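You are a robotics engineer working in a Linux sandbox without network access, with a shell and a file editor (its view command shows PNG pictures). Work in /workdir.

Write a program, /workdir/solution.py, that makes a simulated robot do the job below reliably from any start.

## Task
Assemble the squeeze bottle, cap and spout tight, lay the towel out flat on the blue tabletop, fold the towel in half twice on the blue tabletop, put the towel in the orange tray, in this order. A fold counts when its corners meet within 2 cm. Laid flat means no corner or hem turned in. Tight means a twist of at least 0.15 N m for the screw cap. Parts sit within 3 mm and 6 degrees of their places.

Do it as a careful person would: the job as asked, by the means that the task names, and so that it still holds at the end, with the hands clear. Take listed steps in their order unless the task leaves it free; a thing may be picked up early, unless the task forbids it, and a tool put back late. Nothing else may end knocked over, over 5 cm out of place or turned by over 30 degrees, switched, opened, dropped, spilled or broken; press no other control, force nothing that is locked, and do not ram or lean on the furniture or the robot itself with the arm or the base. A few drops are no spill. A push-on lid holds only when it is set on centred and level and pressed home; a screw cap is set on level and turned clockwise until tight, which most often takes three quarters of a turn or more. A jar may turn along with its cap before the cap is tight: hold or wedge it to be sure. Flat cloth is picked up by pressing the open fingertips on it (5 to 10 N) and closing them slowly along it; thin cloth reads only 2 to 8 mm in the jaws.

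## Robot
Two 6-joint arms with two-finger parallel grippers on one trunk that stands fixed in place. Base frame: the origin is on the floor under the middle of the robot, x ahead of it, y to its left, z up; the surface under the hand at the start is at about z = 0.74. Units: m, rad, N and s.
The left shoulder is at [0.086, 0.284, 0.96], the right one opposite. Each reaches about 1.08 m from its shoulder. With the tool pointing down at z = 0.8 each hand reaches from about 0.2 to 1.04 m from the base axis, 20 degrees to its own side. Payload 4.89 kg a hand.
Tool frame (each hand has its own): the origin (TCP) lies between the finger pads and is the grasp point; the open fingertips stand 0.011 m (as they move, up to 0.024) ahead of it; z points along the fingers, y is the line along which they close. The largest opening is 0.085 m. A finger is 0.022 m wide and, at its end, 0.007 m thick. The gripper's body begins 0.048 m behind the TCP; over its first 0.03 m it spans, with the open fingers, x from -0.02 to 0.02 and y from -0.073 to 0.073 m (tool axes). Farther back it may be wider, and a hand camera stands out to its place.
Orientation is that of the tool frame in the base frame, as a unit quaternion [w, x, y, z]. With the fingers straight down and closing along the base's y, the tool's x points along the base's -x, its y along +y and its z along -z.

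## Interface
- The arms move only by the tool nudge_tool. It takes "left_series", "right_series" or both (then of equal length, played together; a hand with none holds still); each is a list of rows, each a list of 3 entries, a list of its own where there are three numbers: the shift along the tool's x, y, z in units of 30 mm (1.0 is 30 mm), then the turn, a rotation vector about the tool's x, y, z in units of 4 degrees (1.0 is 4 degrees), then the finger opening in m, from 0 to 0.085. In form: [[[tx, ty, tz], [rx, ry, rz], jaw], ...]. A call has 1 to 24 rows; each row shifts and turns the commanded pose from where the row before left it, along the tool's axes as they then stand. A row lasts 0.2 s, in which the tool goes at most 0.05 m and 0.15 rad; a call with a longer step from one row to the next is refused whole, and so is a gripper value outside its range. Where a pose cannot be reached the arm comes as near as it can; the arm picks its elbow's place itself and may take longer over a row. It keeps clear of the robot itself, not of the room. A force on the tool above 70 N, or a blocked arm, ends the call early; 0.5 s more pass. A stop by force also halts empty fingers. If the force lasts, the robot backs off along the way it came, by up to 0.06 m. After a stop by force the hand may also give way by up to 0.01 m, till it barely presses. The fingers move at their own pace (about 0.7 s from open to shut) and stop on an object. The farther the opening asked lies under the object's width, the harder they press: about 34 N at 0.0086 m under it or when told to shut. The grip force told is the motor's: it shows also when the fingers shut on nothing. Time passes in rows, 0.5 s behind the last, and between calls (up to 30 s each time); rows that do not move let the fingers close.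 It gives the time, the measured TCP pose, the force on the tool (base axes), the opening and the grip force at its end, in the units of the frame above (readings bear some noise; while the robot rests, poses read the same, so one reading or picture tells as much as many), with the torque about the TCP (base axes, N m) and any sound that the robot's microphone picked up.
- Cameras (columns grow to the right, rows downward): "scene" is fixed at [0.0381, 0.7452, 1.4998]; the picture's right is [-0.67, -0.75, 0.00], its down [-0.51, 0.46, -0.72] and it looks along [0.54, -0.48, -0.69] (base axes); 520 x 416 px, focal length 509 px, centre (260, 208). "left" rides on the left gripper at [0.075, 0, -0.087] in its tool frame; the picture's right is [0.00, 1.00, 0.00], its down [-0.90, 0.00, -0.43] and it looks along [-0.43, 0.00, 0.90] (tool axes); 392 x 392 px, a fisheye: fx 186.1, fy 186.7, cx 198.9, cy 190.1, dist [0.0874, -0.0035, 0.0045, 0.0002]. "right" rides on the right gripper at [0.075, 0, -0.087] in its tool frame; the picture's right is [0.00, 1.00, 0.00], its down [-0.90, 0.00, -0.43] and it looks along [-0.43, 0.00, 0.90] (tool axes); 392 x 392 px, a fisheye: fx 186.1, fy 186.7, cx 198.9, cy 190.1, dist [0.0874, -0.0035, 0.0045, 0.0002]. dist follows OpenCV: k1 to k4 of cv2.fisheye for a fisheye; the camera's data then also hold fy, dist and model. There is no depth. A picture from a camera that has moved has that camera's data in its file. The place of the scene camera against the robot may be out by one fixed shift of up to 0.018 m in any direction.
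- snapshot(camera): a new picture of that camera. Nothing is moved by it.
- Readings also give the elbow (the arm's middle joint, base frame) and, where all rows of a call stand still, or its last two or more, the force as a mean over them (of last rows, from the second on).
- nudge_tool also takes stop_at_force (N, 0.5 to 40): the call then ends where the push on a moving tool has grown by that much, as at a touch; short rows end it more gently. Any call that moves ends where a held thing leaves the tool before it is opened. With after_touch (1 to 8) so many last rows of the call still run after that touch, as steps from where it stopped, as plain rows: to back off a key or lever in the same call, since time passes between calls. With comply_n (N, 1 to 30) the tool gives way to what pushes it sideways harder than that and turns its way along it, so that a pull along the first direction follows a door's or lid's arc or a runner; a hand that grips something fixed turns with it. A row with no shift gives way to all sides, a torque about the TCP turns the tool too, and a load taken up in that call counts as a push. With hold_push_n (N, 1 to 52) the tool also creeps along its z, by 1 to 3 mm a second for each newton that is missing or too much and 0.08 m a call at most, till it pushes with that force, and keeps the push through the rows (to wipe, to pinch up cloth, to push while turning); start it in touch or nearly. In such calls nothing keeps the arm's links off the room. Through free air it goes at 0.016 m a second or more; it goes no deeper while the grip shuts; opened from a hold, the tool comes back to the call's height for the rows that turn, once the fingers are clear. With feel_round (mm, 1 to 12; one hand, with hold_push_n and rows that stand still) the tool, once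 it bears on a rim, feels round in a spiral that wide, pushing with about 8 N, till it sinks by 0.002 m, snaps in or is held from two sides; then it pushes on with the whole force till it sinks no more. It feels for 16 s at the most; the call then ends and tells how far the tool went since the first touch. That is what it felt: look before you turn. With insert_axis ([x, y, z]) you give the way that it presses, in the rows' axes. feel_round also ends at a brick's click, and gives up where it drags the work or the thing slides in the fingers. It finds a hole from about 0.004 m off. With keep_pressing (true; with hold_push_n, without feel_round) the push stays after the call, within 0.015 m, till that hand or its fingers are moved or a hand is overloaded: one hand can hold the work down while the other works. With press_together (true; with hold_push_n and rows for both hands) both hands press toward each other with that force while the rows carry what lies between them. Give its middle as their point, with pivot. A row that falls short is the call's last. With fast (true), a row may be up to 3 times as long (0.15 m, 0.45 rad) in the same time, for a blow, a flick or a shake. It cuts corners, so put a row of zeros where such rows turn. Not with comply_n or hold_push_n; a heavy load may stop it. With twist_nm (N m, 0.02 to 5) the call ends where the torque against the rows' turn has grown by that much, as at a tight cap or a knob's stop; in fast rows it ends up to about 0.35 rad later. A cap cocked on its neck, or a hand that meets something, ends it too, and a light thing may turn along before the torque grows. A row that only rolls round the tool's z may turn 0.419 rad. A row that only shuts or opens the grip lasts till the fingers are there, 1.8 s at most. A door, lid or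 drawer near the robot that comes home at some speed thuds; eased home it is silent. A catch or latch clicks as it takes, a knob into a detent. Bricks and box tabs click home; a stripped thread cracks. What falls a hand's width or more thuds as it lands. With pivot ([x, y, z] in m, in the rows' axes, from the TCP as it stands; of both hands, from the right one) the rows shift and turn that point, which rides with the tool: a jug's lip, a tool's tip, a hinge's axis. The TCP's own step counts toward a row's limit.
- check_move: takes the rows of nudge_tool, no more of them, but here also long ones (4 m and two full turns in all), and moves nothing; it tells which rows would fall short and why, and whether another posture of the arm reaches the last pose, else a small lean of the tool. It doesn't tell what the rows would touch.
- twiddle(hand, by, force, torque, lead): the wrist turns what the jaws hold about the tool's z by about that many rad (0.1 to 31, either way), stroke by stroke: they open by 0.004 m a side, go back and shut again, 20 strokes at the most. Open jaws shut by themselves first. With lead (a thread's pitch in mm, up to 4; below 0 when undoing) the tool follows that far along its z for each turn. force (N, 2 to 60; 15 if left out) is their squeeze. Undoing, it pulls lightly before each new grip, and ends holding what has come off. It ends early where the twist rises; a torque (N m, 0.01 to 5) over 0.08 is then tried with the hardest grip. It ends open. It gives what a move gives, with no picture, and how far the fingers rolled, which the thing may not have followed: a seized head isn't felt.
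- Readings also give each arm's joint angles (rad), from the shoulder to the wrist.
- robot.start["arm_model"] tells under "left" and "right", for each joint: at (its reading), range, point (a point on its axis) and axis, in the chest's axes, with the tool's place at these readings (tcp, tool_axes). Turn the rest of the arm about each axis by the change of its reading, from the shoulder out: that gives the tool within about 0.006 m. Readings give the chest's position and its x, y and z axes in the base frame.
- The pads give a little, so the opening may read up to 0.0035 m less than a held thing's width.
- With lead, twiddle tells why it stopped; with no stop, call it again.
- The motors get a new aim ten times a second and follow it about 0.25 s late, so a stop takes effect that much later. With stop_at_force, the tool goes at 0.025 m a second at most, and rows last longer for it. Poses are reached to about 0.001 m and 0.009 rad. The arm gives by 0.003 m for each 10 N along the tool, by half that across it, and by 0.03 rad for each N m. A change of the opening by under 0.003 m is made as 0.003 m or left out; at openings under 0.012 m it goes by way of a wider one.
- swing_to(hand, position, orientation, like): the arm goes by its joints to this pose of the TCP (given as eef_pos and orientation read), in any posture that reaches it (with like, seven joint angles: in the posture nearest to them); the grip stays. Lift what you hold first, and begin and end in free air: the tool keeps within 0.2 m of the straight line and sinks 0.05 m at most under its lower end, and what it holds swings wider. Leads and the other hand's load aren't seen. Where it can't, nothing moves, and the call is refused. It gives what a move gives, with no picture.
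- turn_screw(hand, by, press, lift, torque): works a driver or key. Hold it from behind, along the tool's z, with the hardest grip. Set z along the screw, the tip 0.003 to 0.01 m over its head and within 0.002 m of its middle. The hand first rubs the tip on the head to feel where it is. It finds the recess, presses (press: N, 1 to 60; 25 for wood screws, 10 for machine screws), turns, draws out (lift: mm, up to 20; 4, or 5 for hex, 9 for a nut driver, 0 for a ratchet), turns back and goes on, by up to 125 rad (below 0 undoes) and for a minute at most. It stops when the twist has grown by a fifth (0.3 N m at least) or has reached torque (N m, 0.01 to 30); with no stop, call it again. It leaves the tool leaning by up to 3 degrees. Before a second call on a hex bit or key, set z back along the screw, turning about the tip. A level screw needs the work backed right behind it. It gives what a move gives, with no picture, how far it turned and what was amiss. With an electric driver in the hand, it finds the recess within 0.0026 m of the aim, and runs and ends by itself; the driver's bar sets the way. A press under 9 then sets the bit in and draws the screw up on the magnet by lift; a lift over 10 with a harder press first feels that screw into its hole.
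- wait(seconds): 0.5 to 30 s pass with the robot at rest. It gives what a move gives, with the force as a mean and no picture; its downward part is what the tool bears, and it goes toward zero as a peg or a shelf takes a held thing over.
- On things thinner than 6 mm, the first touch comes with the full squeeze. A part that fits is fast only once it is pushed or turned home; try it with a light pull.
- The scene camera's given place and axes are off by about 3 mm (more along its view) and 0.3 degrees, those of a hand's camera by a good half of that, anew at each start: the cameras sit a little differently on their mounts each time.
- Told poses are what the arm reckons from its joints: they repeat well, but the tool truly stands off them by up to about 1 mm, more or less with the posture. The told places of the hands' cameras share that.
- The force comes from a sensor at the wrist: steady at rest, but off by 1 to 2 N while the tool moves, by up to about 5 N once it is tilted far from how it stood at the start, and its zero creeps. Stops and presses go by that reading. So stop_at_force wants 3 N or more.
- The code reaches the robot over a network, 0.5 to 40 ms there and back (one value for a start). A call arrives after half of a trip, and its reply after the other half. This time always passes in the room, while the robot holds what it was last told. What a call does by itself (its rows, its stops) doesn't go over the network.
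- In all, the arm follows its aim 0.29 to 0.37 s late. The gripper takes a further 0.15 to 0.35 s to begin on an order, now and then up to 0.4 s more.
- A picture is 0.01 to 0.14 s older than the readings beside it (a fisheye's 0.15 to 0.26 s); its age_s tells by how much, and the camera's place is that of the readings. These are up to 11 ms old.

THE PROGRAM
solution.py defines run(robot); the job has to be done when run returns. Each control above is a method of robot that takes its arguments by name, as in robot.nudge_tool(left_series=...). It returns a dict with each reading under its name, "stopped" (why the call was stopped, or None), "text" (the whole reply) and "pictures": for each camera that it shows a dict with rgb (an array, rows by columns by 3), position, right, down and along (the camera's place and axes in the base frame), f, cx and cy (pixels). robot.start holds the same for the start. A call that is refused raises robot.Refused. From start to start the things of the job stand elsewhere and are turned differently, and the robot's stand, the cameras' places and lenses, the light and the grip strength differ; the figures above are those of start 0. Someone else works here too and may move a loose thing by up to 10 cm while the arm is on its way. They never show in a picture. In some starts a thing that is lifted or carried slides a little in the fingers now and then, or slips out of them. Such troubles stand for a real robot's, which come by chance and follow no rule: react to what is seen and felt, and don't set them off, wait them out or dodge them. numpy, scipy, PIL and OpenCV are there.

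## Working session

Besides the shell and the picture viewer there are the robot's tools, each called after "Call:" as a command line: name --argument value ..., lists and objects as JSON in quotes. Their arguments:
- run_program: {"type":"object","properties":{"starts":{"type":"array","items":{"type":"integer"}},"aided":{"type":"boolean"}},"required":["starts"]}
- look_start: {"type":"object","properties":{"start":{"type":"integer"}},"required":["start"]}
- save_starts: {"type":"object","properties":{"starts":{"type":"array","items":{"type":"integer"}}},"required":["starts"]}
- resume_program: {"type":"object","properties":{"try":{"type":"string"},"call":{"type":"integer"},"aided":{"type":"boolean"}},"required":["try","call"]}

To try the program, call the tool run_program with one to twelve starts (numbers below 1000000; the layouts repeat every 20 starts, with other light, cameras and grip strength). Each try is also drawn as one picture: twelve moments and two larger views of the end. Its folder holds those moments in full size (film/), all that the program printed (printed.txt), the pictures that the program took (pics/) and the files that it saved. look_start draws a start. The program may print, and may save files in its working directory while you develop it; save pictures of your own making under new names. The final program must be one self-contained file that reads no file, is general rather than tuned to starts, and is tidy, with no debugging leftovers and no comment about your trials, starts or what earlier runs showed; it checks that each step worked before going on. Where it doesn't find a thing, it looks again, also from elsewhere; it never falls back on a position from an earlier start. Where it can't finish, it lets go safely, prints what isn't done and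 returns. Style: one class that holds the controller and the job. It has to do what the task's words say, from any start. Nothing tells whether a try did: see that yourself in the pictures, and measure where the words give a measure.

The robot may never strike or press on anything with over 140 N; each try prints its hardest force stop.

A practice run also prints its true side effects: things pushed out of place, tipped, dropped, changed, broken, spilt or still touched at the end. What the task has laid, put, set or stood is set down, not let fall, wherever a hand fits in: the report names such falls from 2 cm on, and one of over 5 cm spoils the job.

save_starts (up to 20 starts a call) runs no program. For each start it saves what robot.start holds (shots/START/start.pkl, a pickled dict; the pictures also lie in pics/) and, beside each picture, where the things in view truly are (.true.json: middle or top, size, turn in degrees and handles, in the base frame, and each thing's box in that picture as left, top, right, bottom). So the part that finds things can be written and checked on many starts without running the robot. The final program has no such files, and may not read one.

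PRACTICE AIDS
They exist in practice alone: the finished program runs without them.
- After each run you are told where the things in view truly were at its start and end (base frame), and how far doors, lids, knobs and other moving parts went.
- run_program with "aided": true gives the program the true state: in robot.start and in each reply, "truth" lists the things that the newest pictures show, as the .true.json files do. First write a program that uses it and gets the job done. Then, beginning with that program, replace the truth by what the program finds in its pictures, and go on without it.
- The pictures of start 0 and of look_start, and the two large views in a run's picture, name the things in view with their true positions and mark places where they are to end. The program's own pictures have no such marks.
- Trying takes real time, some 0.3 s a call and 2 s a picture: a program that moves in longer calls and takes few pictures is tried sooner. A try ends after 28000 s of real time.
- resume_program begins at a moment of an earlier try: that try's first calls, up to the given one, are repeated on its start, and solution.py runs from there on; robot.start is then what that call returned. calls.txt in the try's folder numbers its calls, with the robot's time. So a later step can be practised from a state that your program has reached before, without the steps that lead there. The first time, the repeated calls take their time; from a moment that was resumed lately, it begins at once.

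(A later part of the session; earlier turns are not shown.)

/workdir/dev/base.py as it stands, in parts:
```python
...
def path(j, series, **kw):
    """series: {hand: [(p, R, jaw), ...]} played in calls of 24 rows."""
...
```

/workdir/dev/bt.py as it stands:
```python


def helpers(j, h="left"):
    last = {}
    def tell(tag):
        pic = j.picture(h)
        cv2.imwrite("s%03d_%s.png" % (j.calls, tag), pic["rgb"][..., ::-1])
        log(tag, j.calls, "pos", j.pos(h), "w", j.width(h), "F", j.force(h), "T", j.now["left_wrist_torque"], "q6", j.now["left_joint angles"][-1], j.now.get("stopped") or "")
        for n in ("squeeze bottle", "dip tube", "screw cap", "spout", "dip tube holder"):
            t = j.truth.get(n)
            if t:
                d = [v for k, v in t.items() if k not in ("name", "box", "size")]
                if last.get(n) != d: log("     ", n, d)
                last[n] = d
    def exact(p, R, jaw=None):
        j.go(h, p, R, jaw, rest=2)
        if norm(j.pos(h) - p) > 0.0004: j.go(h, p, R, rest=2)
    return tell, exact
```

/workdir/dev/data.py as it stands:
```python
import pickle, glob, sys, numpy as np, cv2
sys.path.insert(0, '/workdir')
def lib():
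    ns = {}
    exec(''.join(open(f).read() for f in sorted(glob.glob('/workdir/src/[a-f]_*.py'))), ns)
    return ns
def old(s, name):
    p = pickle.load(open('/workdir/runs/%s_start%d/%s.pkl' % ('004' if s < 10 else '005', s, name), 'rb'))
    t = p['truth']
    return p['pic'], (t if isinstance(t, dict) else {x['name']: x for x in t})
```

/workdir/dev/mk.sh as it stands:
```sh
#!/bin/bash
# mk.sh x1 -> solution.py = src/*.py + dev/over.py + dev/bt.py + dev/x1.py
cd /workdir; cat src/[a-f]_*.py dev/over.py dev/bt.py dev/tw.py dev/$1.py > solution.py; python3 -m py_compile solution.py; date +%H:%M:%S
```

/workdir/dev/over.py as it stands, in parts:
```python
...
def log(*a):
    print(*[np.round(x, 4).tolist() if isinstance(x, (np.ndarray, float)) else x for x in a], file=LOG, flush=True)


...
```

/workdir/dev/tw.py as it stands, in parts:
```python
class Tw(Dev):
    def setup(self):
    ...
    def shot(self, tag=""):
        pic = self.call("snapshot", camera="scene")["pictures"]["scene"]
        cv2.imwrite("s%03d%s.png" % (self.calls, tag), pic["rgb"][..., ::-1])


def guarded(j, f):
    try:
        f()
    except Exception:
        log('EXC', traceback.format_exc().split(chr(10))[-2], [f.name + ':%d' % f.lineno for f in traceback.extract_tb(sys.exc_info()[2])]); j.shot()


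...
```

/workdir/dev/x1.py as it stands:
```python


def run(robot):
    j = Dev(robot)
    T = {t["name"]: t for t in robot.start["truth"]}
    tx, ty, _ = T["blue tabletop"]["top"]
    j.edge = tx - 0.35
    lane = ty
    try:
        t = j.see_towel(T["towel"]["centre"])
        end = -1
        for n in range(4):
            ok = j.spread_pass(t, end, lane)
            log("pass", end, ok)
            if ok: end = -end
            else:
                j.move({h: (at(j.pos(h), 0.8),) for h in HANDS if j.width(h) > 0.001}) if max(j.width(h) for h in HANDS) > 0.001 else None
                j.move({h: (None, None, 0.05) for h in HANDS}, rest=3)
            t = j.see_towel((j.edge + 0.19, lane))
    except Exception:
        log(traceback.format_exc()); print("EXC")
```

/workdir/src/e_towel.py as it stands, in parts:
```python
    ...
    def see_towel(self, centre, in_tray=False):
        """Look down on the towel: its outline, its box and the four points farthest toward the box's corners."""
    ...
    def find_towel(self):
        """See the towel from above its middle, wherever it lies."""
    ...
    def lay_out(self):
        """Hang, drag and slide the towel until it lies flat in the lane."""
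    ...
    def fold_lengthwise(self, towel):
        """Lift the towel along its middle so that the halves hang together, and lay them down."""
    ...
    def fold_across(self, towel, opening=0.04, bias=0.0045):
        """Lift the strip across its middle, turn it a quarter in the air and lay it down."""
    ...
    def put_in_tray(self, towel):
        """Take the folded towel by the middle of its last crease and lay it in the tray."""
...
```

```bash
cd /workdir && cat > dev/y8.py <<'EOF'


def run(robot):
    j = Tw(robot); j.setup()
    def f():
        t = j.lay_out(); j.shot("flat")
        j.fold_lengthwise(t)
        t = j.find_towel()
        j.fold_across(t)
        t = j.find_towel(); j.shot("folded")
        j.put_in_tray(t)
        t = j.see_towel(j.places["tray"].middle, in_tray=True); j.shot("tray")
        log("END", j.now["time"])
    guarded(j, f)
EOF
dev/mk.sh y8; cat dev/tflat.py; nproc; free -g
```

```text
07:06:48
import sys,pickle; sys.path.insert(0,'dev')
from data import *
from types import SimpleNamespace as NS
L=lib()
class J(L['Job']):
    def __init__(s,p):
        s.p=p; T=p['truth']; tx,ty,_=T['blue tabletop']['top']; s.edge=tx-.36
        s.places={"tray":NS(middle=np.array([tx-.11,ty-.365]),axis=np.array([1.,0]),length=.3,width=.225,height=.035)}
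    def rise(s,*a): pass
    def move(s,*a,**k): pass
    def picture(s,h): return s.p['pic']
    def note(s,*a): print('   ',*[np.round(x,3) if isinstance(x,float) else str(x).replace('np.float64','') for x in a])
if __name__=='__main__':
  for f in sys.argv[1:]:
    p=pickle.load(open(f,'rb')); j=J(p); t=j.see_towel(j.in_lane(.18)); tr=p['truth']['towel']
    print(f,tr['lies_open'],tr['top_z'],end=''); print('      ->',j.hems_at_fault(t), np.round(j.choose_hem(t,-1,0)[:2],2).tolist())
2
               total        used        free      shared  buff/cache   available
Mem:               3           0           3           0           0           3
Swap:              0           0           0
```

Call:
run_program --starts '[0,1,2,3,4,5]' --aided true

```text
start 0: the program ran to its end; ended at 269 s after 98 calls; force stops 0; side effects: none; picture: runs/030_start0/film.png
truly, at the start (base frame, m): squeeze bottle middle [0.739, 0.541, 0.804], turned -37.0 degrees; dip tube middle [0.734, 0.434, 0.806], turned -59.0 degrees; screw cap middle [0.469, 0.439, 0.752], turned -122.0 degrees; spout middle [0.759, 0.385, 0.806], turned -59.0 degrees; towel middle [0.65, 0.091, 0.76], its own corners [[0.599, 0.023, 0.741], [0.655, -0.021, 0.743], [0.639, 0.209, 0.741], [0.576, 0.231, 0.741]], 28% lying open; blue tabletop top [0.72, 0.05, 0.74], turned 90.0 degrees; tray top [0.61, -0.315, 0.744], turned -90.0 degrees; dip tube holder middle [0.747, 0.413, 0.765], turned -59.0 degrees
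truly, at the end (base frame, m): squeeze bottle middle [0.739, 0.541, 0.804], turned -37.0 degrees; dip tube middle [0.734, 0.434, 0.806], turned -59.0 degrees; screw cap middle [0.469, 0.439, 0.752], turned -122.0 degrees; spout middle [0.759, 0.385, 0.806], turned -59.0 degrees; towel middle [0.616, -0.311, 0.749], its own corners [[0.523, -0.397, 0.745], [0.511, -0.388, 0.746], [0.488, -0.348, 0.745], [0.513, -0.353, 0.75]], 28% lying open; blue tabletop top [0.72, 0.05, 0.74], turned 90.0 degrees; tray top [0.61, -0.315, 0.744], turned -90.0 degrees; orange tray middle [0.61, -0.315, 0.757], turned -90.0 degrees; stoppers carton middle [0.87, -0.4, 0.767], turned -84.0 degrees; washed medium beaker middle [0.978, -0.3, 0.787], turned -77.0 degrees; ph strips carton middle [0.84, -0.55, 0.755], turned -87.0 degrees; washed large beaker middle [0.99, -0.41, 0.796], turned -66.0 degrees; washed medium beaker middle [0.99, -0.21, 0.787], turned -88.0 degrees; washed small beaker middle [0.978, -0.12, 0.776], turned -99.0 degrees; bottle labels carton middle [0.98, -0.56, 0.785], turned -90.0 degrees

start 1: the program ran to its end; ended at 358 s after 125 calls; force stops 0; side effects: none; picture: runs/030_start1/film.png
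truly, at the start (base frame, m): squeeze bottle middle [0.709, 0.279, 0.804], turned -47.0 degrees; dip tube middle [0.813, 0.19, 0.806], turned -91.0 degrees; screw cap middle [0.541, 0.322, 0.752], turned -48.0 degrees; spout middle [0.808, 0.135, 0.806], turned -91.0 degrees; towel middle [0.66, -0.019, 0.758], its own corners [[0.591, -0.079, 0.741], [0.664, -0.137, 0.741], [0.642, 0.078, 0.741], [0.619, 0.098, 0.741]], 26% lying open; blue tabletop top [0.77, -0.05, 0.74], turned 90.0 degrees; tray top [0.66, -0.415, 0.744], turned -90.0 degrees; orange tray middle [0.66, -0.415, 0.757], turned -90.0 degrees; dip tube holder middle [0.813, 0.166, 0.765], turned -91.0 degrees
truly, at the end (base frame, m): squeeze bottle middle [0.709, 0.279, 0.804], turned -47.0 degrees; dip tube middle [0.813, 0.19, 0.806], turned -91.0 degrees; screw cap middle [0.541, 0.322, 0.752], turned -48.0 degrees; spout middle [0.808, 0.135, 0.806], turned -91.0 degrees; towel middle [0.668, -0.409, 0.751], its own corners [[0.589, -0.494, 0.756], [0.558, -0.487, 0.745], [0.543, -0.449, 0.749], [0.562, -0.44, 0.752]], 28% lying open; blue tabletop top [0.77, -0.05, 0.74], turned 90.0 degrees; tray top [0.66, -0.415, 0.744], turned -90.0 degrees; orange tray middle [0.66, -0.415, 0.757], turned -90.0 degrees; stoppers carton middle [0.92, -0.5, 0.767], turned -84.0 degrees; washed medium beaker middle [1.028, -0.4, 0.787], turned -77.0 degrees; ph strips carton middle [0.89, -0.65, 0.755], turned -87.0 degrees; washed large beaker middle [1.04, -0.51, 0.796], turned -66.0 degrees; washed medium beaker middle [1.04, -0.31, 0.787], turned -88.0 degrees; washed small beaker middle [1.028, -0.22, 0.776], turned -99.0 degrees; bottle labels carton middle [1.03, -0.66, 0.785], turned -90.0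 degrees

start 2: the program ran to its end; ended at 283 s after 100 calls; force stops 0; side effects: none; picture: runs/030_start2/film.png
truly, at the start (base frame, m): squeeze bottle middle [0.644, 0.335, 0.804], turned -56.0 degrees; dip tube middle [0.761, 0.293, 0.806], turned -125.0 degrees; screw cap middle [0.47, 0.34, 0.752], turned -121.0 degrees; spout middle [0.727, 0.251, 0.806], turned -125.0 degrees; towel middle [0.616, 0.037, 0.759], its own corners [[0.534, 0.012, 0.741], [0.553, -0.058, 0.752], [0.684, 0.139, 0.741], [0.577, 0.173, 0.741]], 29% lying open; blue tabletop top [0.72, 0.0, 0.74], turned 90.0 degrees; tray top [0.61, -0.365, 0.744], turned -90.0 degrees; dip tube holder middle [0.747, 0.273, 0.765], turned -125.0 degrees; orange tray middle [0.61, -0.365, 0.757], turned -90.0 degrees
truly, at the end (base frame, m): squeeze bottle middle [0.644, 0.335, 0.804], turned -56.0 degrees; dip tube middle [0.761, 0.293, 0.806], turned -125.0 degrees; screw cap middle [0.47, 0.34, 0.752], turned -121.0 degrees; spout middle [0.727, 0.251, 0.806], turned -125.0 degrees; towel middle [0.614, -0.36, 0.749], its own corners [[0.528, -0.441, 0.745], [0.509, -0.437, 0.746], [0.492, -0.412, 0.745], [0.518, -0.418, 0.75]], 26% lying open; blue tabletop top [0.72, 0.0, 0.74], turned 90.0 degrees; tray top [0.61, -0.365, 0.744], turned -90.0 degrees; orange tray middle [0.61, -0.365, 0.757], turned -90.0 degrees; stoppers carton middle [0.87, -0.45, 0.767], turned -84.0 degrees; washed medium beaker middle [0.978, -0.35, 0.787], turned -77.0 degrees; ph strips carton middle [0.84, -0.6, 0.755], turned -87.0 degrees; washed large beaker middle [0.99, -0.46, 0.796], turned -66.0 degrees; washed medium beaker middle [0.99, -0.26, 0.787], turned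 -88.0 degrees; washed small beaker middle [0.978, -0.17, 0.776], turned -99.0 degrees; bottle labels carton middle [0.98, -0.61, 0.785], turned -90.0 degrees

start 3: the program ran to its end; ended at 266 s after 97 calls; force stops 0; side effects: none; picture: runs/030_start3/film.png
truly, at the start (base frame, m): squeeze bottle middle [0.677, 0.298, 0.804], turned -96.0 degrees; dip tube middle [0.717, 0.455, 0.806], turned -117.0 degrees; screw cap middle [0.815, 0.508, 0.752], turned 92.0 degrees; spout middle [0.688, 0.408, 0.806], turned -117.0 degrees; towel middle [0.629, 0.038, 0.758], its own corners [[0.582, -0.04, 0.741], [0.655, -0.084, 0.741], [0.624, 0.163, 0.741], [0.553, 0.177, 0.741]], 27% lying open; blue tabletop top [0.72, 0.05, 0.74], turned 90.0 degrees; tray top [0.61, -0.315, 0.744], turned -90.0 degrees; dip tube holder middle [0.706, 0.433, 0.765], turned -117.0 degrees; orange tray middle [0.61, -0.315, 0.757], turned -90.0 degrees
truly, at the end (base frame, m): squeeze bottle middle [0.678, 0.299, 0.804], turned -99.0 degrees; dip tube middle [0.717, 0.455, 0.806], turned -117.0 degrees; screw cap middle [0.815, 0.508, 0.752], turned 92.0 degrees; spout middle [0.688, 0.408, 0.806], turned -117.0 degrees; towel middle [0.594, -0.305, 0.762], its own corners [[0.551, -0.411, 0.754], [0.585, -0.208, 0.796], [0.434, -0.294, 0.782], [0.524, -0.333, 0.753]], 25% lying open; blue tabletop top [0.72, 0.05, 0.74], turned 90.0 degrees; tray top [0.61, -0.315, 0.744], turned -90.0 degrees; orange tray middle [0.61, -0.315, 0.757], turned -90.0 degrees; stoppers carton middle [0.87, -0.4, 0.767], turned -84.0 degrees; washed medium beaker middle [0.978, -0.3, 0.787], turned -77.0 degrees; ph strips carton middle [0.84, -0.55, 0.755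], turned -87.0 degrees; washed large beaker middle [0.99, -0.41, 0.796], turned -66.0 degrees; washed medium beaker middle [0.99, -0.21, 0.787], turned -88.0 degrees; dip tube holder middle [0.706, 0.433, 0.765], turned -117.0 degrees; washed small beaker middle [0.978, -0.12, 0.776], turned -99.0 degrees; bottle labels carton middle [0.98, -0.56, 0.785], turned -90.0 degrees

start 4: the program ran to its end; ended at 483 s after 180 calls; force stops 0; side effects: none; picture: runs/030_start4/film.png
truly, at the start (base frame, m): squeeze bottle middle [0.379, 0.202, 0.804], turned -117.0 degrees; dip tube middle [0.682, 0.395, 0.806], turned -114.0 degrees; screw cap middle [0.503, 0.467, 0.752], turned -27.0 degrees; spout middle [0.657, 0.347, 0.806], turned -114.0 degrees; towel middle [0.626, 0.058, 0.757], its own corners [[0.571, -0.016, 0.741], [0.641, -0.055, 0.749], [0.626, 0.189, 0.741], [0.561, 0.201, 0.741]], 26% lying open; blue tabletop top [0.67, 0.05, 0.74], turned 90.0 degrees; tray top [0.56, -0.315, 0.744], turned -90.0 degrees; dip tube holder middle [0.673, 0.373, 0.765], turned -114.0 degrees; lens tissues carton middle [0.79, 0.64, 0.757], turned -93.0 degrees; squeeze bottle leaflet middle [0.871, 0.215, 0.873], turned -88.0 degrees; wash powder carton middle [0.93, 0.65, 0.82], turned -96.0 degrees
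truly, at the end (base frame, m): squeeze bottle middle [0.056, 0.193, 0.074], turned -90.0 degrees; dip tube middle [0.682, 0.395, 0.806], turned -114.0 degrees; screw cap middle [0.503, 0.467, 0.752], turned -27.0 degrees; spout middle [0.657, 0.347, 0.806], turned -114.0 degrees; towel middle [0.561, -0.303, 0.75], its own corners [[0.495, -0.383, 0.749], [0.481, -0.37, 0.745], [0.455, -0.371, 0.745], [0.448, -0.369, 0.745]], 25% lying open; blue tabletop top [0.67, 0.05, 0.74], turned 90.0 degrees; tray top [0.556, -0.316, 0.744], turned -89.0 degrees; orange tray middle [0.556, -0.316, 0.757], turned -89.0 degrees; stoppers carton middle [0.82, -0.4, 0.767], turned -84.0 degrees; washed medium beaker middle [0.928, -0.3, 0.787], turned -77.0 degrees; ph strips carton middle [0.79, -0.55, 0.755], turned -87.0 degrees; washed large beaker middle [0.94, -0.41, 0.796], turned -66.0 degrees; washed medium beaker middle [0.94, -0.21, 0.787], turned -88.0 degrees; dip tube holder middle [0.673, 0.373, 0.765], turned -114.0 degrees; washed small beaker middle [0.928, -0.12, 0.776], turned -99.0 degrees; bottle labels carton middle [0.93, -0.56, 0.785], turned -90.0 degrees

start 5: the program ran to its end; ended at 125 s after 48 calls; force stops 0; side effects: wu cloth on the floor; picture: runs/030_start5/film.png
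truly, at the start (base frame, m): squeeze bottle middle [0.573, 0.496, 0.804], turned -69.0 degrees; dip tube middle [0.697, 0.352, 0.806], turned -124.0 degrees; screw cap middle [0.459, 0.248, 0.752], turned -114.0 degrees; spout middle [0.663, 0.309, 0.806], turned -124.0 degrees; towel middle [0.618, 0.1, 0.757], its own corners [[0.553, 0.05, 0.741], [0.592, -0.015, 0.741], [0.666, 0.214, 0.741], [0.573, 0.239, 0.741]], 30% lying open; blue tabletop top [0.67, 0.05, 0.74], turned 90.0 degrees; tray top [0.56, -0.315, 0.744], turned -90.0 degrees; orange tray middle [0.56, -0.315, 0.757], turned -90.0 degrees; dip tube holder middle [0.684, 0.332, 0.765], turned -124.0 degrees
truly, at the end (base frame, m): squeeze bottle middle [0.573, 0.496, 0.804], turned -69.0 degrees; dip tube middle [0.697, 0.352, 0.806], turned -124.0 degrees; screw cap middle [0.459, 0.248, 0.752], turned -114.0 degrees; spout middle [0.663, 0.309, 0.806], turned -124.0 degrees; towel middle [0.274, 0.066, 0.018], its own corners [[0.308, -0.165, 0.021], [0.138, -0.062, 0.084], [0.28, 0.319, 0.001], [0.346, 0.175, 0.002]], 46% lying open; blue tabletop top [0.67, 0.05, 0.74], turned 90.0 degrees; tray top [0.56, -0.315, 0.744], turned -90.0 degrees; orange tray middle [0.56, -0.315, 0.757], turned -90.0 degrees; stoppers carton middle [0.82, -0.4, 0.767], turned -84.0 degrees; washed medium beaker middle [0.928, -0.3, 0.787], turned -77.0 degrees; dip tube holder middle [0.684, 0.332, 0.765], turned -124.0 degrees; washed medium beaker middle [0.94, -0.21, 0.787], turned -88.0 degrees
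```

```bash
cd /workdir; for s in 0 1 2 3 4 5; do echo == $s; cut -c1-220 runs/030_start$s/log.txt | sed 's/np.float64//g'; done
```

```text
== 0
see 2 t 2 0.28 0.804 [71, 67] [0.741, 0.743, 0.741, 0.741]
see 4 t 4 0.28 0.804 [71, 67] [0.741, 0.743, 0.741, 0.741]
   4 flat 0.14 0.276 0.108 0.194 [((0.0), (0.053)), ((0.0), (0.078))]
   4 hang -1 [0.5943, -0.0044] [0.6042, 0.2174]
  pinch 7 [('l', 0.0023), ('r', 0.0059)]
   10 span 0.1888
see 18 t 49 0.77 0.761 [] [0.679, 0.741, 0.741, 0.678]
   18 flat 0.326 0.425 0.202 0.253 [((0.0), (0.0)), ((0.014), (0.026))]
   18 hang 1 [0.551, -0.1706] [0.5835, 0.2176]
  pinch 21 [('l', 0.0023), ('r', 0.0023)]
   23 span 0.2056
see 30 t 84 0.89 0.768 [] [0.744, 0.741, 0.741, 0.741]
   30 flat 0.318 0.461 0.289 0.295 [((0.021), (0.024)), ((0.0), (0.008))]
   30 hang -1 [0.4379, -0.1707] [0.4347, 0.2383]
  pinch 35 [('l', 0.0023), ('r', 0.0023)]
   37 span 0.2066
see 45 t 126 0.84 0.745 [] [0.68, 0.742, 0.741, 0.679]
   45 flat 0.435 0.444 0.25 0.255 [((0.0), (0.0)), ((0.021), (0.024))]
   45 slide 1
see 55 t 146 0.99 0.744 [] [0.743, 0.742, 0.741, 0.741]
   55 flat 0.439 0.448 0.317 0.321 [((0.021), (0.024)), ((0.022), (0.024))]
  pinch 59 [('l', 0.0023), ('r', 0.0023)]
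see 67 t 177 0.51 0.755 [5, 8] [0.743, 0.741, 0.741, 0.741]
   68 sense 1
  pinch 73 [('l', 0.0039), ('r', 0.0062)]
see 83 t 224 0.26 0.76 [14, 21, 12, 21, 13, 3] [[13, -3, 0], [2, 5, 0], [-8, -1, 0], [-8, -3, 2]]
  pinch 87 [('r', 0.0066)]
see 97 t 269 0.28 0.773 [15, 60, 46, 45, 35, 26] [[14, -26, -2], [2, -17, -1], [-21, 24, -2], [4, 19, 3]]
END 268.9
== 1
see 2 t 2 0.26 0.809 [93, 30] [0.741, 0.741, 0.741, 0.741]
see 4 t 4 0.26 0.809 [93, 30] [0.741, 0.741, 0.741, 0.741]
   4 flat 0.055 0.249 0.098 0.179 [((0.0), (0.041)), ((0.0), (0.006))]
   4 hang -1 [0.5832, -0.1095] [0.6123, 0.0406]
  pinch 9 [('l', 0.0087), ('r', 0.0061)]
   11 span 0.1339
see 19 t 50 0.52 0.779 [] [0.611, 0.741, 0.741, 0.736]
see 21 t 52 0.52 0.779 [] [0.611, 0.741, 0.741, 0.736]
   21 flat 0.276 0.405 0.141 0.184 [((0.0), (0.0)), ((0.0), (0.025))]
   21 hang 1 [0.5449, -0.2279] [0.5617, 0.1162]
  pinch 26 [('l', 0.0023), ('r', 0.0023)]
   28 span 0.1783
see 35 t 91 0.79 0.772 [] [0.741, 0.741, 0.741, 0.741]
   35 flat 0.134 0.418 0.237 0.297 [((0.0), (0.033)), ((0.0), (0.005))]
   35 hang -1 [0.4848, -0.2297] [0.5334, 0.1402]
  pinch 40 [('l', 0.0029), ('r', 0.0043)]
   42 span 0.2007
see 50 t 134 0.84 0.76 [] [0.688, 0.741, 0.741, 0.697]
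   50 flat 0.381 0.454 0.238 0.261 [((0.0), (0.0)), ((0.004), (0.024))]
   50 hang 1 [0.6299, -0.2745] [0.6407, 0.1435]
  pinch 53 [('l', 0.0041), ('r', 0.0029)]
   55 span 0.2126
see 62 t 178 0.9 0.766 [] [0.741, 0.741, 0.741, 0.741]
   62 flat 0.224 0.457 0.29 0.297 [((0.021), (0.024)), ((0.0), (0.007))]
   62 hang -1 [0.487, -0.2785] [0.4823, 0.1336]
  pinch 65 [('l', 0.0023), ('r', 0.0029)]
   67 span 0.2075
see 75 t 217 0.84 0.745 [] [0.683, 0.741, 0.741, 0.678]
   75 flat 0.437 0.446 0.249 0.254 [((0.0), (0.0)), ((0.021), (0.024))]
   75 slide 1
see 83 t 236 1.0 0.745 [] [0.741, 0.741, 0.743, 0.741]
   83 flat 0.439 0.449 0.317 0.321 [((0.021), (0.023)), ((0.021), (0.024))]
  pinch 87 [('l', 0.0023), ('r', 0.0023)]
see 95 t 270 0.5 0.761 [18, 8] [0.742, 0.745, 0.741, 0.741]
   96 sense 1
  pinch 101 [('l', 0.0041), ('r', 0.0035)]
see 111 t 316 0.26 0.758 [14, 20, 7, 23, 10, 4] [[13, -4, 2], [0, 0, -2], [-6, 3, -1], [-9, 2, 1]]
  pinch 115 [('r', 0.0064)]
see 124 t 358 0.28 0.781 [34, 65, 41, 61, 48, 21] [[26, -27, 6], [-5, -20, -5], [-20, 18, -1], [-1, 27, 2]]
END 358.3
== 2
see 2 t 2 0.29 0.804 [73] [0.741, 0.752, 0.741, 0.741]
see 4 t 4 0.29 0.804 [73] [0.741, 0.752, 0.741, 0.741]
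   4 flat 0.058 0.263 0.111 0.197 [((0.0), (0.072)), ((0.0), (0.077))]
   4 hang -1 [0.5095, -0.0059] [0.603, 0.1651]
  pinch 8 [('l', 0.0035), ('r', 0.0084)]
   11 span 0.1781
see 19 t 47 0.57 0.759 [] [0.619, 0.741, 0.741, 0.639]
see 21 t 49 0.57 0.759 [] [0.619, 0.741, 0.741, 0.639]
   21 flat 0.421 0.433 0.167 0.183 [((0.0), (0.0)), ((0.003), (0.022))]
   21 hang 1 [0.5096, -0.2039] [0.5283, 0.2014]
  pinch 26 [('l', 0.0035), ('r', 0.0023)]
   28 span 0.2097
see 35 t 91 0.89 0.765 [] [0.741, 0.741, 0.741, 0.741]
   35 flat 0.229 0.456 0.287 0.295 [((0.018), (0.023)), ((0.0), (0.012))]
   35 hang -1 [0.4377, -0.2243] [0.4381, 0.1836]
  pinch 40 [('l', 0.0023), ('r', 0.0023)]
   42 span 0.2073
see 50 t 142 0.84 0.746 [] [0.68, 0.743, 0.741, 0.678]
   50 flat 0.433 0.446 0.251 0.255 [((0.0), (0.0)), ((0.02), (0.023))]
   50 slide 1
see 58 t 160 1.0 0.745 [] [0.741, 0.742, 0.741, 0.741]
   58 flat 0.437 0.449 0.315 0.32 [((0.02), (0.023)), ((0.02), (0.023))]
  pinch 62 [('l', 0.0032), ('r', 0.0029)]
see 70 t 196 0.49 0.753 [5, 4] [0.742, 0.741, 0.741, 0.742]
   71 sense 1
  pinch 76 [('l', 0.0043), ('r', 0.0035)]
see 86 t 244 0.26 0.757 [12, 20, 9, 20, 8, 3] [[12, -3, -1], [1, 2, 0], [-8, -1, -1], [-7, 2, 1]]
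  pinch 90 [('r', 0.0052)]
see 99 t 282 0.26 0.777 [19, 46, 30, 26, 21, 27] [[16, -14, -2], [-3, -10, -1], [-20, 15, -2], [6, 9, 3]]
END 282.4
== 3
see 2 t 2 0.27 0.802 [85, 72] [0.741, 0.741, 0.741, 0.741]
see 4 t 4 0.27 0.802 [85, 72] [0.741, 0.741, 0.741, 0.741]
   4 flat 0.266 0.277 0.097 0.189 [((0.0), (0.075)), ((0.0), (0.119))]
   4 hang -1 [0.5761, -0.0681] [0.5741, 0.1331]
  pinch 9 [('l', 0.0029), ('r', 0.0031)]
   12 span 0.1756
see 20 t 49 0.64 0.769 [95] [0.67, 0.741, 0.741, 0.741]
see 22 t 51 0.64 0.769 [95] [0.67, 0.741, 0.741, 0.741]
   22 flat 0.055 0.43 0.044 0.224 [((0.0), (0.0)), ((0.016), (0.03))]
   22 hang 1 [0.5538, -0.1005] [0.4678, 0.272]
  pinch 25 [('l', 0.0024), ('r', 0.0024)]
   27 span 0.197
see 34 t 87 0.89 0.769 [] [0.741, 0.741, 0.752, 0.741]
   34 flat 0.294 0.444 0.281 0.306 [((0.008), (0.024)), ((0.0), (0.022))]
   34 hang -1 [0.4303, -0.1633] [0.4299, 0.2463]
  pinch 37 [('l', 0.0024), ('r', 0.0024)]
   39 span 0.2053
see 47 t 123 0.84 0.752 [] [0.679, 0.741, 0.752, 0.69]
   47 flat 0.435 0.446 0.249 0.252 [((0.0), (0.0)), ((0.021), (0.023))]
   47 slide 1
see 55 t 141 1.0 0.751 [] [0.741, 0.741, 0.751, 0.741]
   55 flat 0.441 0.449 0.317 0.321 [((0.019), (0.024)), ((0.021), (0.025))]
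  pinch 59 [('l', 0.0024), ('r', 0.0029)]
see 67 t 182 0.5 0.754 [2, 9] [0.742, 0.741, 0.741, 0.741]
   68 sense 1
  pinch 73 [('l', 0.0036), ('r', 0.0017)]
see 83 t 223 0.29 0.782 [23, 62, 82] [0.746, 0.758, 0.757, 0.743]
  pinch 87 [('r', 0.0043)]
see 96 t 266 0.25 0.796 [83] [0.754, 0.796, 0.782, 0.753]
END 266.1
== 4
see 2 t 2 0.26 0.795 [81, 66] [0.741, 0.749, 0.741, 0.741]
see 4 t 4 0.26 0.795 [81, 66] [0.741, 0.749, 0.741, 0.741]
   4 flat 0.057 0.258 0.087 0.172 [((0.0), (0.062)), ((0.0), (0.074))]
   4 hang -1 [0.5641, -0.0485] [0.5892, 0.1937]
  pinch 7 [('l', 0.0025), ('r', 0.0036)]
   10 span 0.1926
   12 heard: thud
      18 squeeze bottle [0.056, 0.193, 0.074] tilt 90
see 18 t 44 0.65 0.784 [] [0.661, 0.741, 0.741, 0.68]
   18 flat 0.066 0.402 0.092 0.246 [((0.0), (0.0)), ((0.02), (0.03))]
   18 hang 1 [0.4596, -0.1355] [0.5273, 0.1982]
  pinch 21 [('l', 0.0025), ('r', 0.0031)]
   23 span 0.1959
see 30 t 82 0.89 0.767 [] [0.741, 0.741, 0.741, 0.741]
   30 flat 0.372 0.43 0.288 0.317 [((0.021), (0.024)), ((0.0), (0.025))]
   30 hang -1 [0.4031, -0.1937] [0.3851, 0.2036]
  pinch 35 [('l', 0.0025), ('r', 0.0025)]
   37 span 0.205
see 45 t 128 0.87 0.746 [] [0.706, 0.741, 0.743, 0.681]
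   45 flat 0.232 0.448 0.244 0.267 [((0.0), (0.0)), ((0.021), (0.023))]
   45 hang 1 [0.5482, -0.1535] [0.5327, 0.2593]
  pinch 48 [('l', 0.0025), ('r', 0.0025)]
   50 span 0.2097
see 57 t 164 0.89 0.751 [] [0.741, 0.741, 0.741, 0.741]
   57 flat 0.441 0.454 0.291 0.296 [((0.021), (0.023)), ((0.0), (0.006))]
   57 slide -1
see 65 t 181 0.93 0.75 [] [0.739, 0.741, 0.741, 0.74]
   65 flat 0.442 0.452 0.277 0.28 [((0.007), (0.009)), ((0.0), (0.007))]
   65 slide 1
see 73 t 199 0.9 0.749 [] [0.741, 0.741, 0.741, 0.741]
   73 flat 0.442 0.452 0.284 0.296 [((0.02), (0.023)), ((0.0), (0.006))]
   73 slide -1
see 81 t 217 0.94 0.748 [] [0.739, 0.741, 0.741, 0.74]
   81 flat 0.442 0.451 0.277 0.281 [((0.008), (0.009)), ((0.0), (0.004))]
   81 hang -1 [0.3551, -0.1639] [0.3563, 0.2413]
  pinch 86 [('l', 0.0), ('r', 0.0025)]
   86 mishap the towel is not in the fingers
see 91 t 247 0.9 0.754 [] [0.74, 0.741, 0.741, 0.731]
   91 flat 0.437 0.45 0.267 0.27 [((0.0), (0.014)), ((0.0), (0.0))]
   91 slide 1
see 99 t 266 0.91 0.749 [] [0.741, 0.741, 0.741, 0.741]
   99 flat 0.443 0.451 0.285 0.294 [((0.02), (0.023)), ((0.0), (0.0))]
   99 slide -1
see 107 t 284 0.93 0.747 [] [0.738, 0.741, 0.741, 0.74]
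   107 flat 0.443 0.452 0.277 0.28 [((0.007), (0.01)), ((0.0), (0.006))]
   107 slide 1
see 115 t 302 0.9 0.749 [] [0.741, 0.741, 0.741, 0.741]
   115 flat 0.443 0.453 0.285 0.294 [((0.021), (0.023)), ((0.0), (0.0))]
   115 hang -1 [0.4087, -0.1765] [0.4057, 0.2406]
  pinch 118 [('l', 0.0025), ('r', 0.0025)]
   120 span 0.2104
see 128 t 346 0.85 0.745 [] [0.68, 0.741, 0.741, 0.679]
   128 flat 0.437 0.446 0.251 0.254 [((0.0), (0.0)), ((0.021), (0.023))]
   128 slide 1
see 138 t 367 1.0 0.744 [] [0.741, 0.741, 0.741, 0.741]
   138 flat 0.441 0.449 0.319 0.322 [((0.02), (0.023)), ((0.02), (0.023))]
  pinch 142 [('l', 0.0025), ('r', 0.0025)]
see 150 t 398 0.51 0.755 [5, 8] [0.742, 0.741, 0.741, 0.741]
   151 sense 1
  pinch 156 [('l', 0.0056), ('r', 0.0056)]
see 166 t 446 0.25 0.759 [17, 18, 5, 20, 6, 2] [[13, -5, 1], [-2, 4, -1], [-5, 0, 1], [-7, 1, 1]]
  pinch 170 [('r', 0.0048)]
see 179 t 483 0.25 0.775 [20, 42, 26, 49, 33, 7] [[25, -10, 3], [11, 3, -1], [-15, 2, -1], [-22, 4, -1]]
END 483.0
== 5
see 2 t 2 0.3 0.806 [76, 96] [0.741, 0.741, 0.741, 0.741]
see 4 t 4 0.3 0.806 [76, 96] [0.741, 0.741, 0.741, 0.741]
   4 flat 0.101 0.264 0.109 0.2 [((0.0), (0.072)), ((0.0), (0.023))]
   4 hang -1 [0.5281, 0.0275] [0.6017, 0.2294]
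  pinch 9 [('l', 0.0), ('r', 0.0041)]
   9 mishap the towel is not in the fingers
see 14 t 35 0.31 0.799 [72, 96] [0.742, 0.741, 0.741, 0.741]
see 16 t 37 0.31 0.799 [72, 96] [0.742, 0.741, 0.741, 0.741]
   16 flat 0.086 0.26 0.115 0.208 [((0.0), (0.062)), ((0.0), (0.009))]
   16 hang -1 [0.5315, 0.0172] [0.6004, 0.2286]
  pinch 20 [('l', 0.0), ('r', 0.0049)]
   20 mishap the towel is not in the fingers
see 25 t 67 0.32 0.798 [74, 96] [0.741, 0.743, 0.741, 0.741]
see 27 t 69 0.32 0.798 [74, 96] [0.741, 0.743, 0.741, 0.741]
   27 flat 0.048 0.264 0.105 0.21 [((0.0), (0.07)), ((0.0), (0.009))]
   27 hang -1 [0.5296, 0.0103] [0.5981, 0.2295]
  pinch 32 [('l', 0.0032), ('r', 0.0041)]
   35 span 0.2053
EXC RuntimeError: the towel is not in sight ['guarded:1067', 'f:1084', 'lay_out:821', 'find_towel:720']
```

```bash
cd /workdir && cat dev/mont.py; ls runs/030_start5 runs/030_start5/film; tail -22 runs/030_start5/trace.txt | cut -c1-260
```

```text
import sys
from PIL import Image, ImageDraw
# usage: mont.py out cols scale [crop l,t,r,b or -] files...
out, cols, scale, crop = sys.argv[1], int(sys.argv[2]), float(sys.argv[3]), sys.argv[4]
ims = []
for f in sys.argv[5:]:
    im = Image.open(f).convert("RGB")
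    if crop != "-": im = im.crop(tuple(map(int, crop.split(","))))
    im = im.resize((int(im.width * scale), int(im.height * scale)), Image.BICUBIC)
    p = f.split("/")
    ImageDraw.Draw(im).text((3, 3), (p[1] + " " if len(p) > 2 else "") + p[-1][:-4], fill=(255, 255, 0))
    ims.append(im)
w, h = max(i.width for i in ims), max(i.height for i in ims)
W = Image.new("RGB", (w * cols, h * ((len(ims) + cols - 1) // cols)))
for k, im in enumerate(ims): W.paste(im, ((k % cols) * w, (k // cols) * h))
W.save(out)
runs/030_start5:
calls.txt
film
film.png
log.txt
m002.png
m004.png
m014.png
m016.png
m025.png
m027.png
p002.pkl
p004.pkl
p014.pkl
p016.pkl
p025.pkl
p027.pkl
p043.pkl
p045.pkl
p047.pkl
pics
printed.txt
s048.png
solution.py
trace.txt

runs/030_start5/film:
00_0s.png
01_25s.png
02_31s.png
03_43s.png
04_57s.png
05_69s.png
06_75s.png
07_98s.png
08_103s.png
09_118s.png
10_125s.png
11_125s.png
21 nudge_tool t=59.0 {} | l [0.6009, 0.2285, 0.7661] F[0.0, 0.7, 0.2] T[-0.12, 0.03, 0.01] w0.0497 []
22 nudge_tool t=61.1 {} | r [0.5314, 0.0171, 0.7669] F[0.4, 0.8, 0.6] T[-0.12, 0.06, 0.0] w0.0500 []
23 nudge_tool t=62.9 {} | l [0.6007, 0.2287, 0.9081] F[0.1, 0.2, 0.1] T[-0.02, 0.02, -0.02] w0.0497 | r [0.5315, 0.0172, 0.9073] F[0.4, 0.1, -0.6] T[-0.01, 0.03, 0.0] w0.0500 []
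24 nudge_tool t=67.2 {} | l [0.4002, 0.5197, 1.0396] F[0.2, 0.1, 0.8] T[-0.02, 0.02, -0.01] w0.0853 | r [0.565, 0.0365, 1.0196] F[0.5, 0.6, 0.0] T[-0.07, 0.06, 0.0] w0.0848 []
26 nudge_tool t=69.3 {} | l [0.4001, 0.5206, 1.0403] F[0.5, 0.2, 0.2] T[-0.02, 0.08, 0.0] w0.0853 | r [0.7063, 0.1225, 1.02] F[0.3, 0.1, 0.6] T[-0.03, 0.03, 0.04] w0.0848 []
28 nudge_tool t=75.0 {} | l [0.5988, 0.2288, 0.789] F[0.5, 0.3, 1.2] T[-0.04, 0.06, 0.02] w0.0551 | r [0.53, 0.008, 0.7898] F[0.0, 0.2, -0.2] T[-0.02, -0.01, 0.01] w0.0548 []
29 wait t=76.1 {'seconds': 0.5} | l [0.5987, 0.2288, 0.7892] F[0.4, 0.1, 1.3] T[-0.02, 0.05, 0.03] w0.0551 | r [0.5298, 0.0079, 0.7898] F[-0.1, 0.3, 0.5] T[-0.03, -0.02, 0.01] w0.0548 []
30 nudge_tool t=77.0 {} | l [0.5982, 0.23, 0.7895] F[-0.1, -0.2, 0.4] T[0.02, -0.01, 0.01] w0.0551 | r [0.5301, 0.0104, 0.7891] F[0.5, 0.0, 0.7] T[0.01, 0.07, 0.01] w0.0548 []
31 nudge_tool t=78.7 {'stop_at_force': 5} | l [0.598, 0.2296, 0.7677] F[0.4, 0.2, 0.5] T[-0.04, 0.07, 0.02] w0.0551 | r [0.5291, 0.0099, 0.7682] F[0.8, 0.7, 0.8] T[-0.08, 0.11, 0.01] w0.0548 []
32 nudge_tool t=88.8 {'hold_push_n': 7} | l [0.5978, 0.2301, 0.7664] F[0.9, 1.3, 7.5] T[0.02, 0.03, 0.02] w0.0032 | r [0.53, 0.01, 0.7669] F[0.9, 0.1, 6.1] T[-0.01, -0.06, 0.0] w0.0041 []
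33 nudge_tool t=92.2 {} | l [0.5102, 0.147, 1.0657] F[-0.1, 0.4, 0.0] T[-0.06, 0.01, -0.02] w0.0032 | r [0.5106, -0.0745, 1.0648] F[0.6, 0.2, 0.2] T[-0.01, 0.09, -0.02] w0.0041 []
34 nudge_tool t=97.7 {'stop_at_force': 3} | l [0.5107, 0.2167, 1.067] F[0.0, -0.6, -0.1] T[0.06, -0.01, 0.0] w0.0032 | r [0.5108, -0.1442, 1.0655] F[0.2, 0.8, 0.5] T[-0.09, 0.03, 0.01] w0.0041 []
35 nudge_tool t=100.6 {'stop_at_force': 3} | l [0.5099, 0.2441, 1.0681] F[-0.4, -1.8, 0.2] T[-0.16, -0.03, -0.01] w0.0032 | r [0.5101, -0.1707, 1.0679] F[0.6, 3.0, -0.1] T[0.0, 0.06, 0.01] w0.0041 ["stopped in row 12 (left hand): the force on the tool changed 
36 nudge_tool t=103.1 {} | l [0.6203, 0.2421, 1.058] F[-0.1, -1.1, 0.2] T[-0.06, 0.0, 0.0] w0.0032 | r [0.6205, -0.1684, 1.0577] F[0.1, 1.6, -0.2] T[-0.04, 0.0, 0.01] w0.0041 []
37 nudge_tool t=108.7 {} | l [0.3049, 0.2443, 0.7805] F[0.3, -0.9, 0.9] T[-0.11, 0.04, 0.01] w0.0032 | r [0.3056, -0.1668, 0.7795] F[0.7, 2.0, 0.2] T[-0.03, 0.08, 0.0] w0.0041 []
38 nudge_tool t=109.6 {} | l [0.2975, 0.2421, 0.7724] F[-0.3, -0.8, 0.5] T[-0.11, -0.02, 0.01] w0.0032 | r [0.2983, -0.1681, 0.772] F[0.9, 2.1, 0.8] T[-0.05, 0.1, 0.0] w0.0041 []
39 nudge_tool t=111.7 {} | l [0.2756, 0.2417, 0.7712] F[0.5, 0.4, 0.3] T[-0.05, 0.08, 0.0] w0.0451 | r [0.2759, -0.1683, 0.7717] F[1.4, 0.6, 0.0] T[-0.08, 0.19, 0.0] w0.0448 []
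40 nudge_tool t=113.3 {} | l [0.2751, 0.2418, 0.8514] F[0.5, -0.1, 0.1] T[0.03, 0.09, 0.01] w0.0451 | r [0.2752, -0.1687, 0.8515] F[0.5, 0.1, 0.6] T[0.0, 0.08, 0.0] w0.0448 []
41 nudge_tool t=114.4 {} | l [0.2753, 0.2426, 0.91] F[0.4, -0.5, -0.1] T[0.06, 0.07, -0.01] w0.0451 | r [0.2754, -0.1686, 0.9101] F[0.4, 0.4, -0.1] T[-0.05, 0.06, -0.01] w0.0448 []
42 nudge_tool t=118.1 {} | l [0.4003, 0.5201, 1.0392] F[-0.1, -0.1, 0.3] T[0.02, -0.01, 0.01] w0.0853 | r [0.5662, 0.0366, 1.0186] F[0.3, 0.4, 0.1] T[-0.05, 0.03, 0.0] w0.0848 []
44 nudge_tool t=122.2 {} | l [0.5647, 0.3368, 1.0205] F[-0.3, -0.1, 0.2] T[-0.01, -0.02, 0.0] w0.0853 | r [0.4001, -0.5199, 1.0356] F[0.6, 1.3, 0.1] T[-0.15, 0.07, 0.02] w0.0848 []
46 nudge_tool t=124.9 {} | l [0.3996, 0.5201, 1.0392] F[-0.1, -0.4, 0.3] T[0.07, -0.01, 0.02] w0.0853 | r [0.5649, -0.2627, 1.0201] F[0.6, 0.2, 0.3] T[-0.03, 0.07, 0.01] w0.0848 []
```

View /workdir/runs/030_start5/film.png

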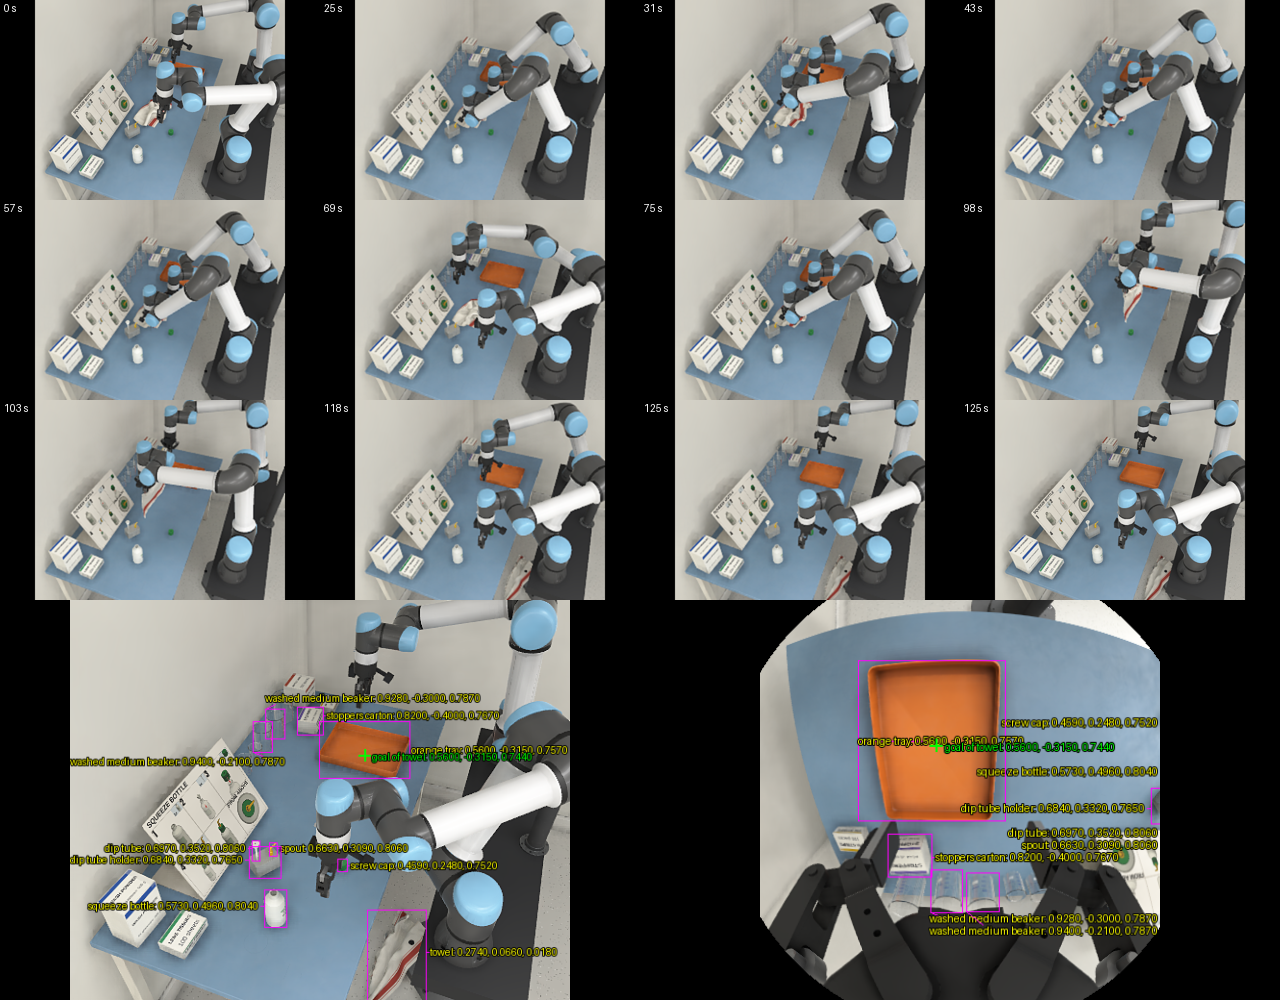

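```bash
cd /workdir && python3 dev/mont.py /tmp/a.png 4 0.75 100,0,520,410 runs/030_start0/m083.png runs/030_start1/m111.png runs/030_start2/m086.png runs/030_start3/m083.png runs/030_start0/m097.png runs/030_start1/m124.png runs/030_start2/m099.png runs/030_start4/m179.png; python3 - <<'EOF'
import sys; sys.path.insert(0,'/workdir/dev')
import pickle,glob
for s in range(20):
    d='/workdir/runs/%s_start%d'%('004' if s<10 else '005',s)
    for f in sorted(glob.glob(d+'/*.pkl')):
        p=pickle.load(open(f,'rb'))
        T=p['truth'] if isinstance(p,dict) and 'truth' in p else None
        if T is None: continue
        if isinstance(T,list): T={t['name']:t for t in T}
        if 'blue tabletop' in T: print(s,T['blue tabletop']['top'][:2],end='; '); break
EOF
```

```text
0 [0.72, 0.05]; 1 [0.77, -0.05]; 2 [0.72, 0.0]; 3 [0.72, 0.05]; 4 [0.67, 0.05]; 5 [0.67, 0.05]; 6 [0.72, -0.1]; 7 [0.67, 0.0]; 8 [0.77, 0.05]; 9 [0.67, 0.05]; 10 [0.67, 0.1]; 11 [0.77, 0.1]; 12 [0.82, 0.0]; 13 [0.77, -0.05]; 14 [0.67, 0.1]; 15 [0.72, 0.0]; 16 [0.67, 0.05]; 17 [0.67, -0.1]; 18 [0.77, -0.05]; 19 [0.82, -0.1]; 
```

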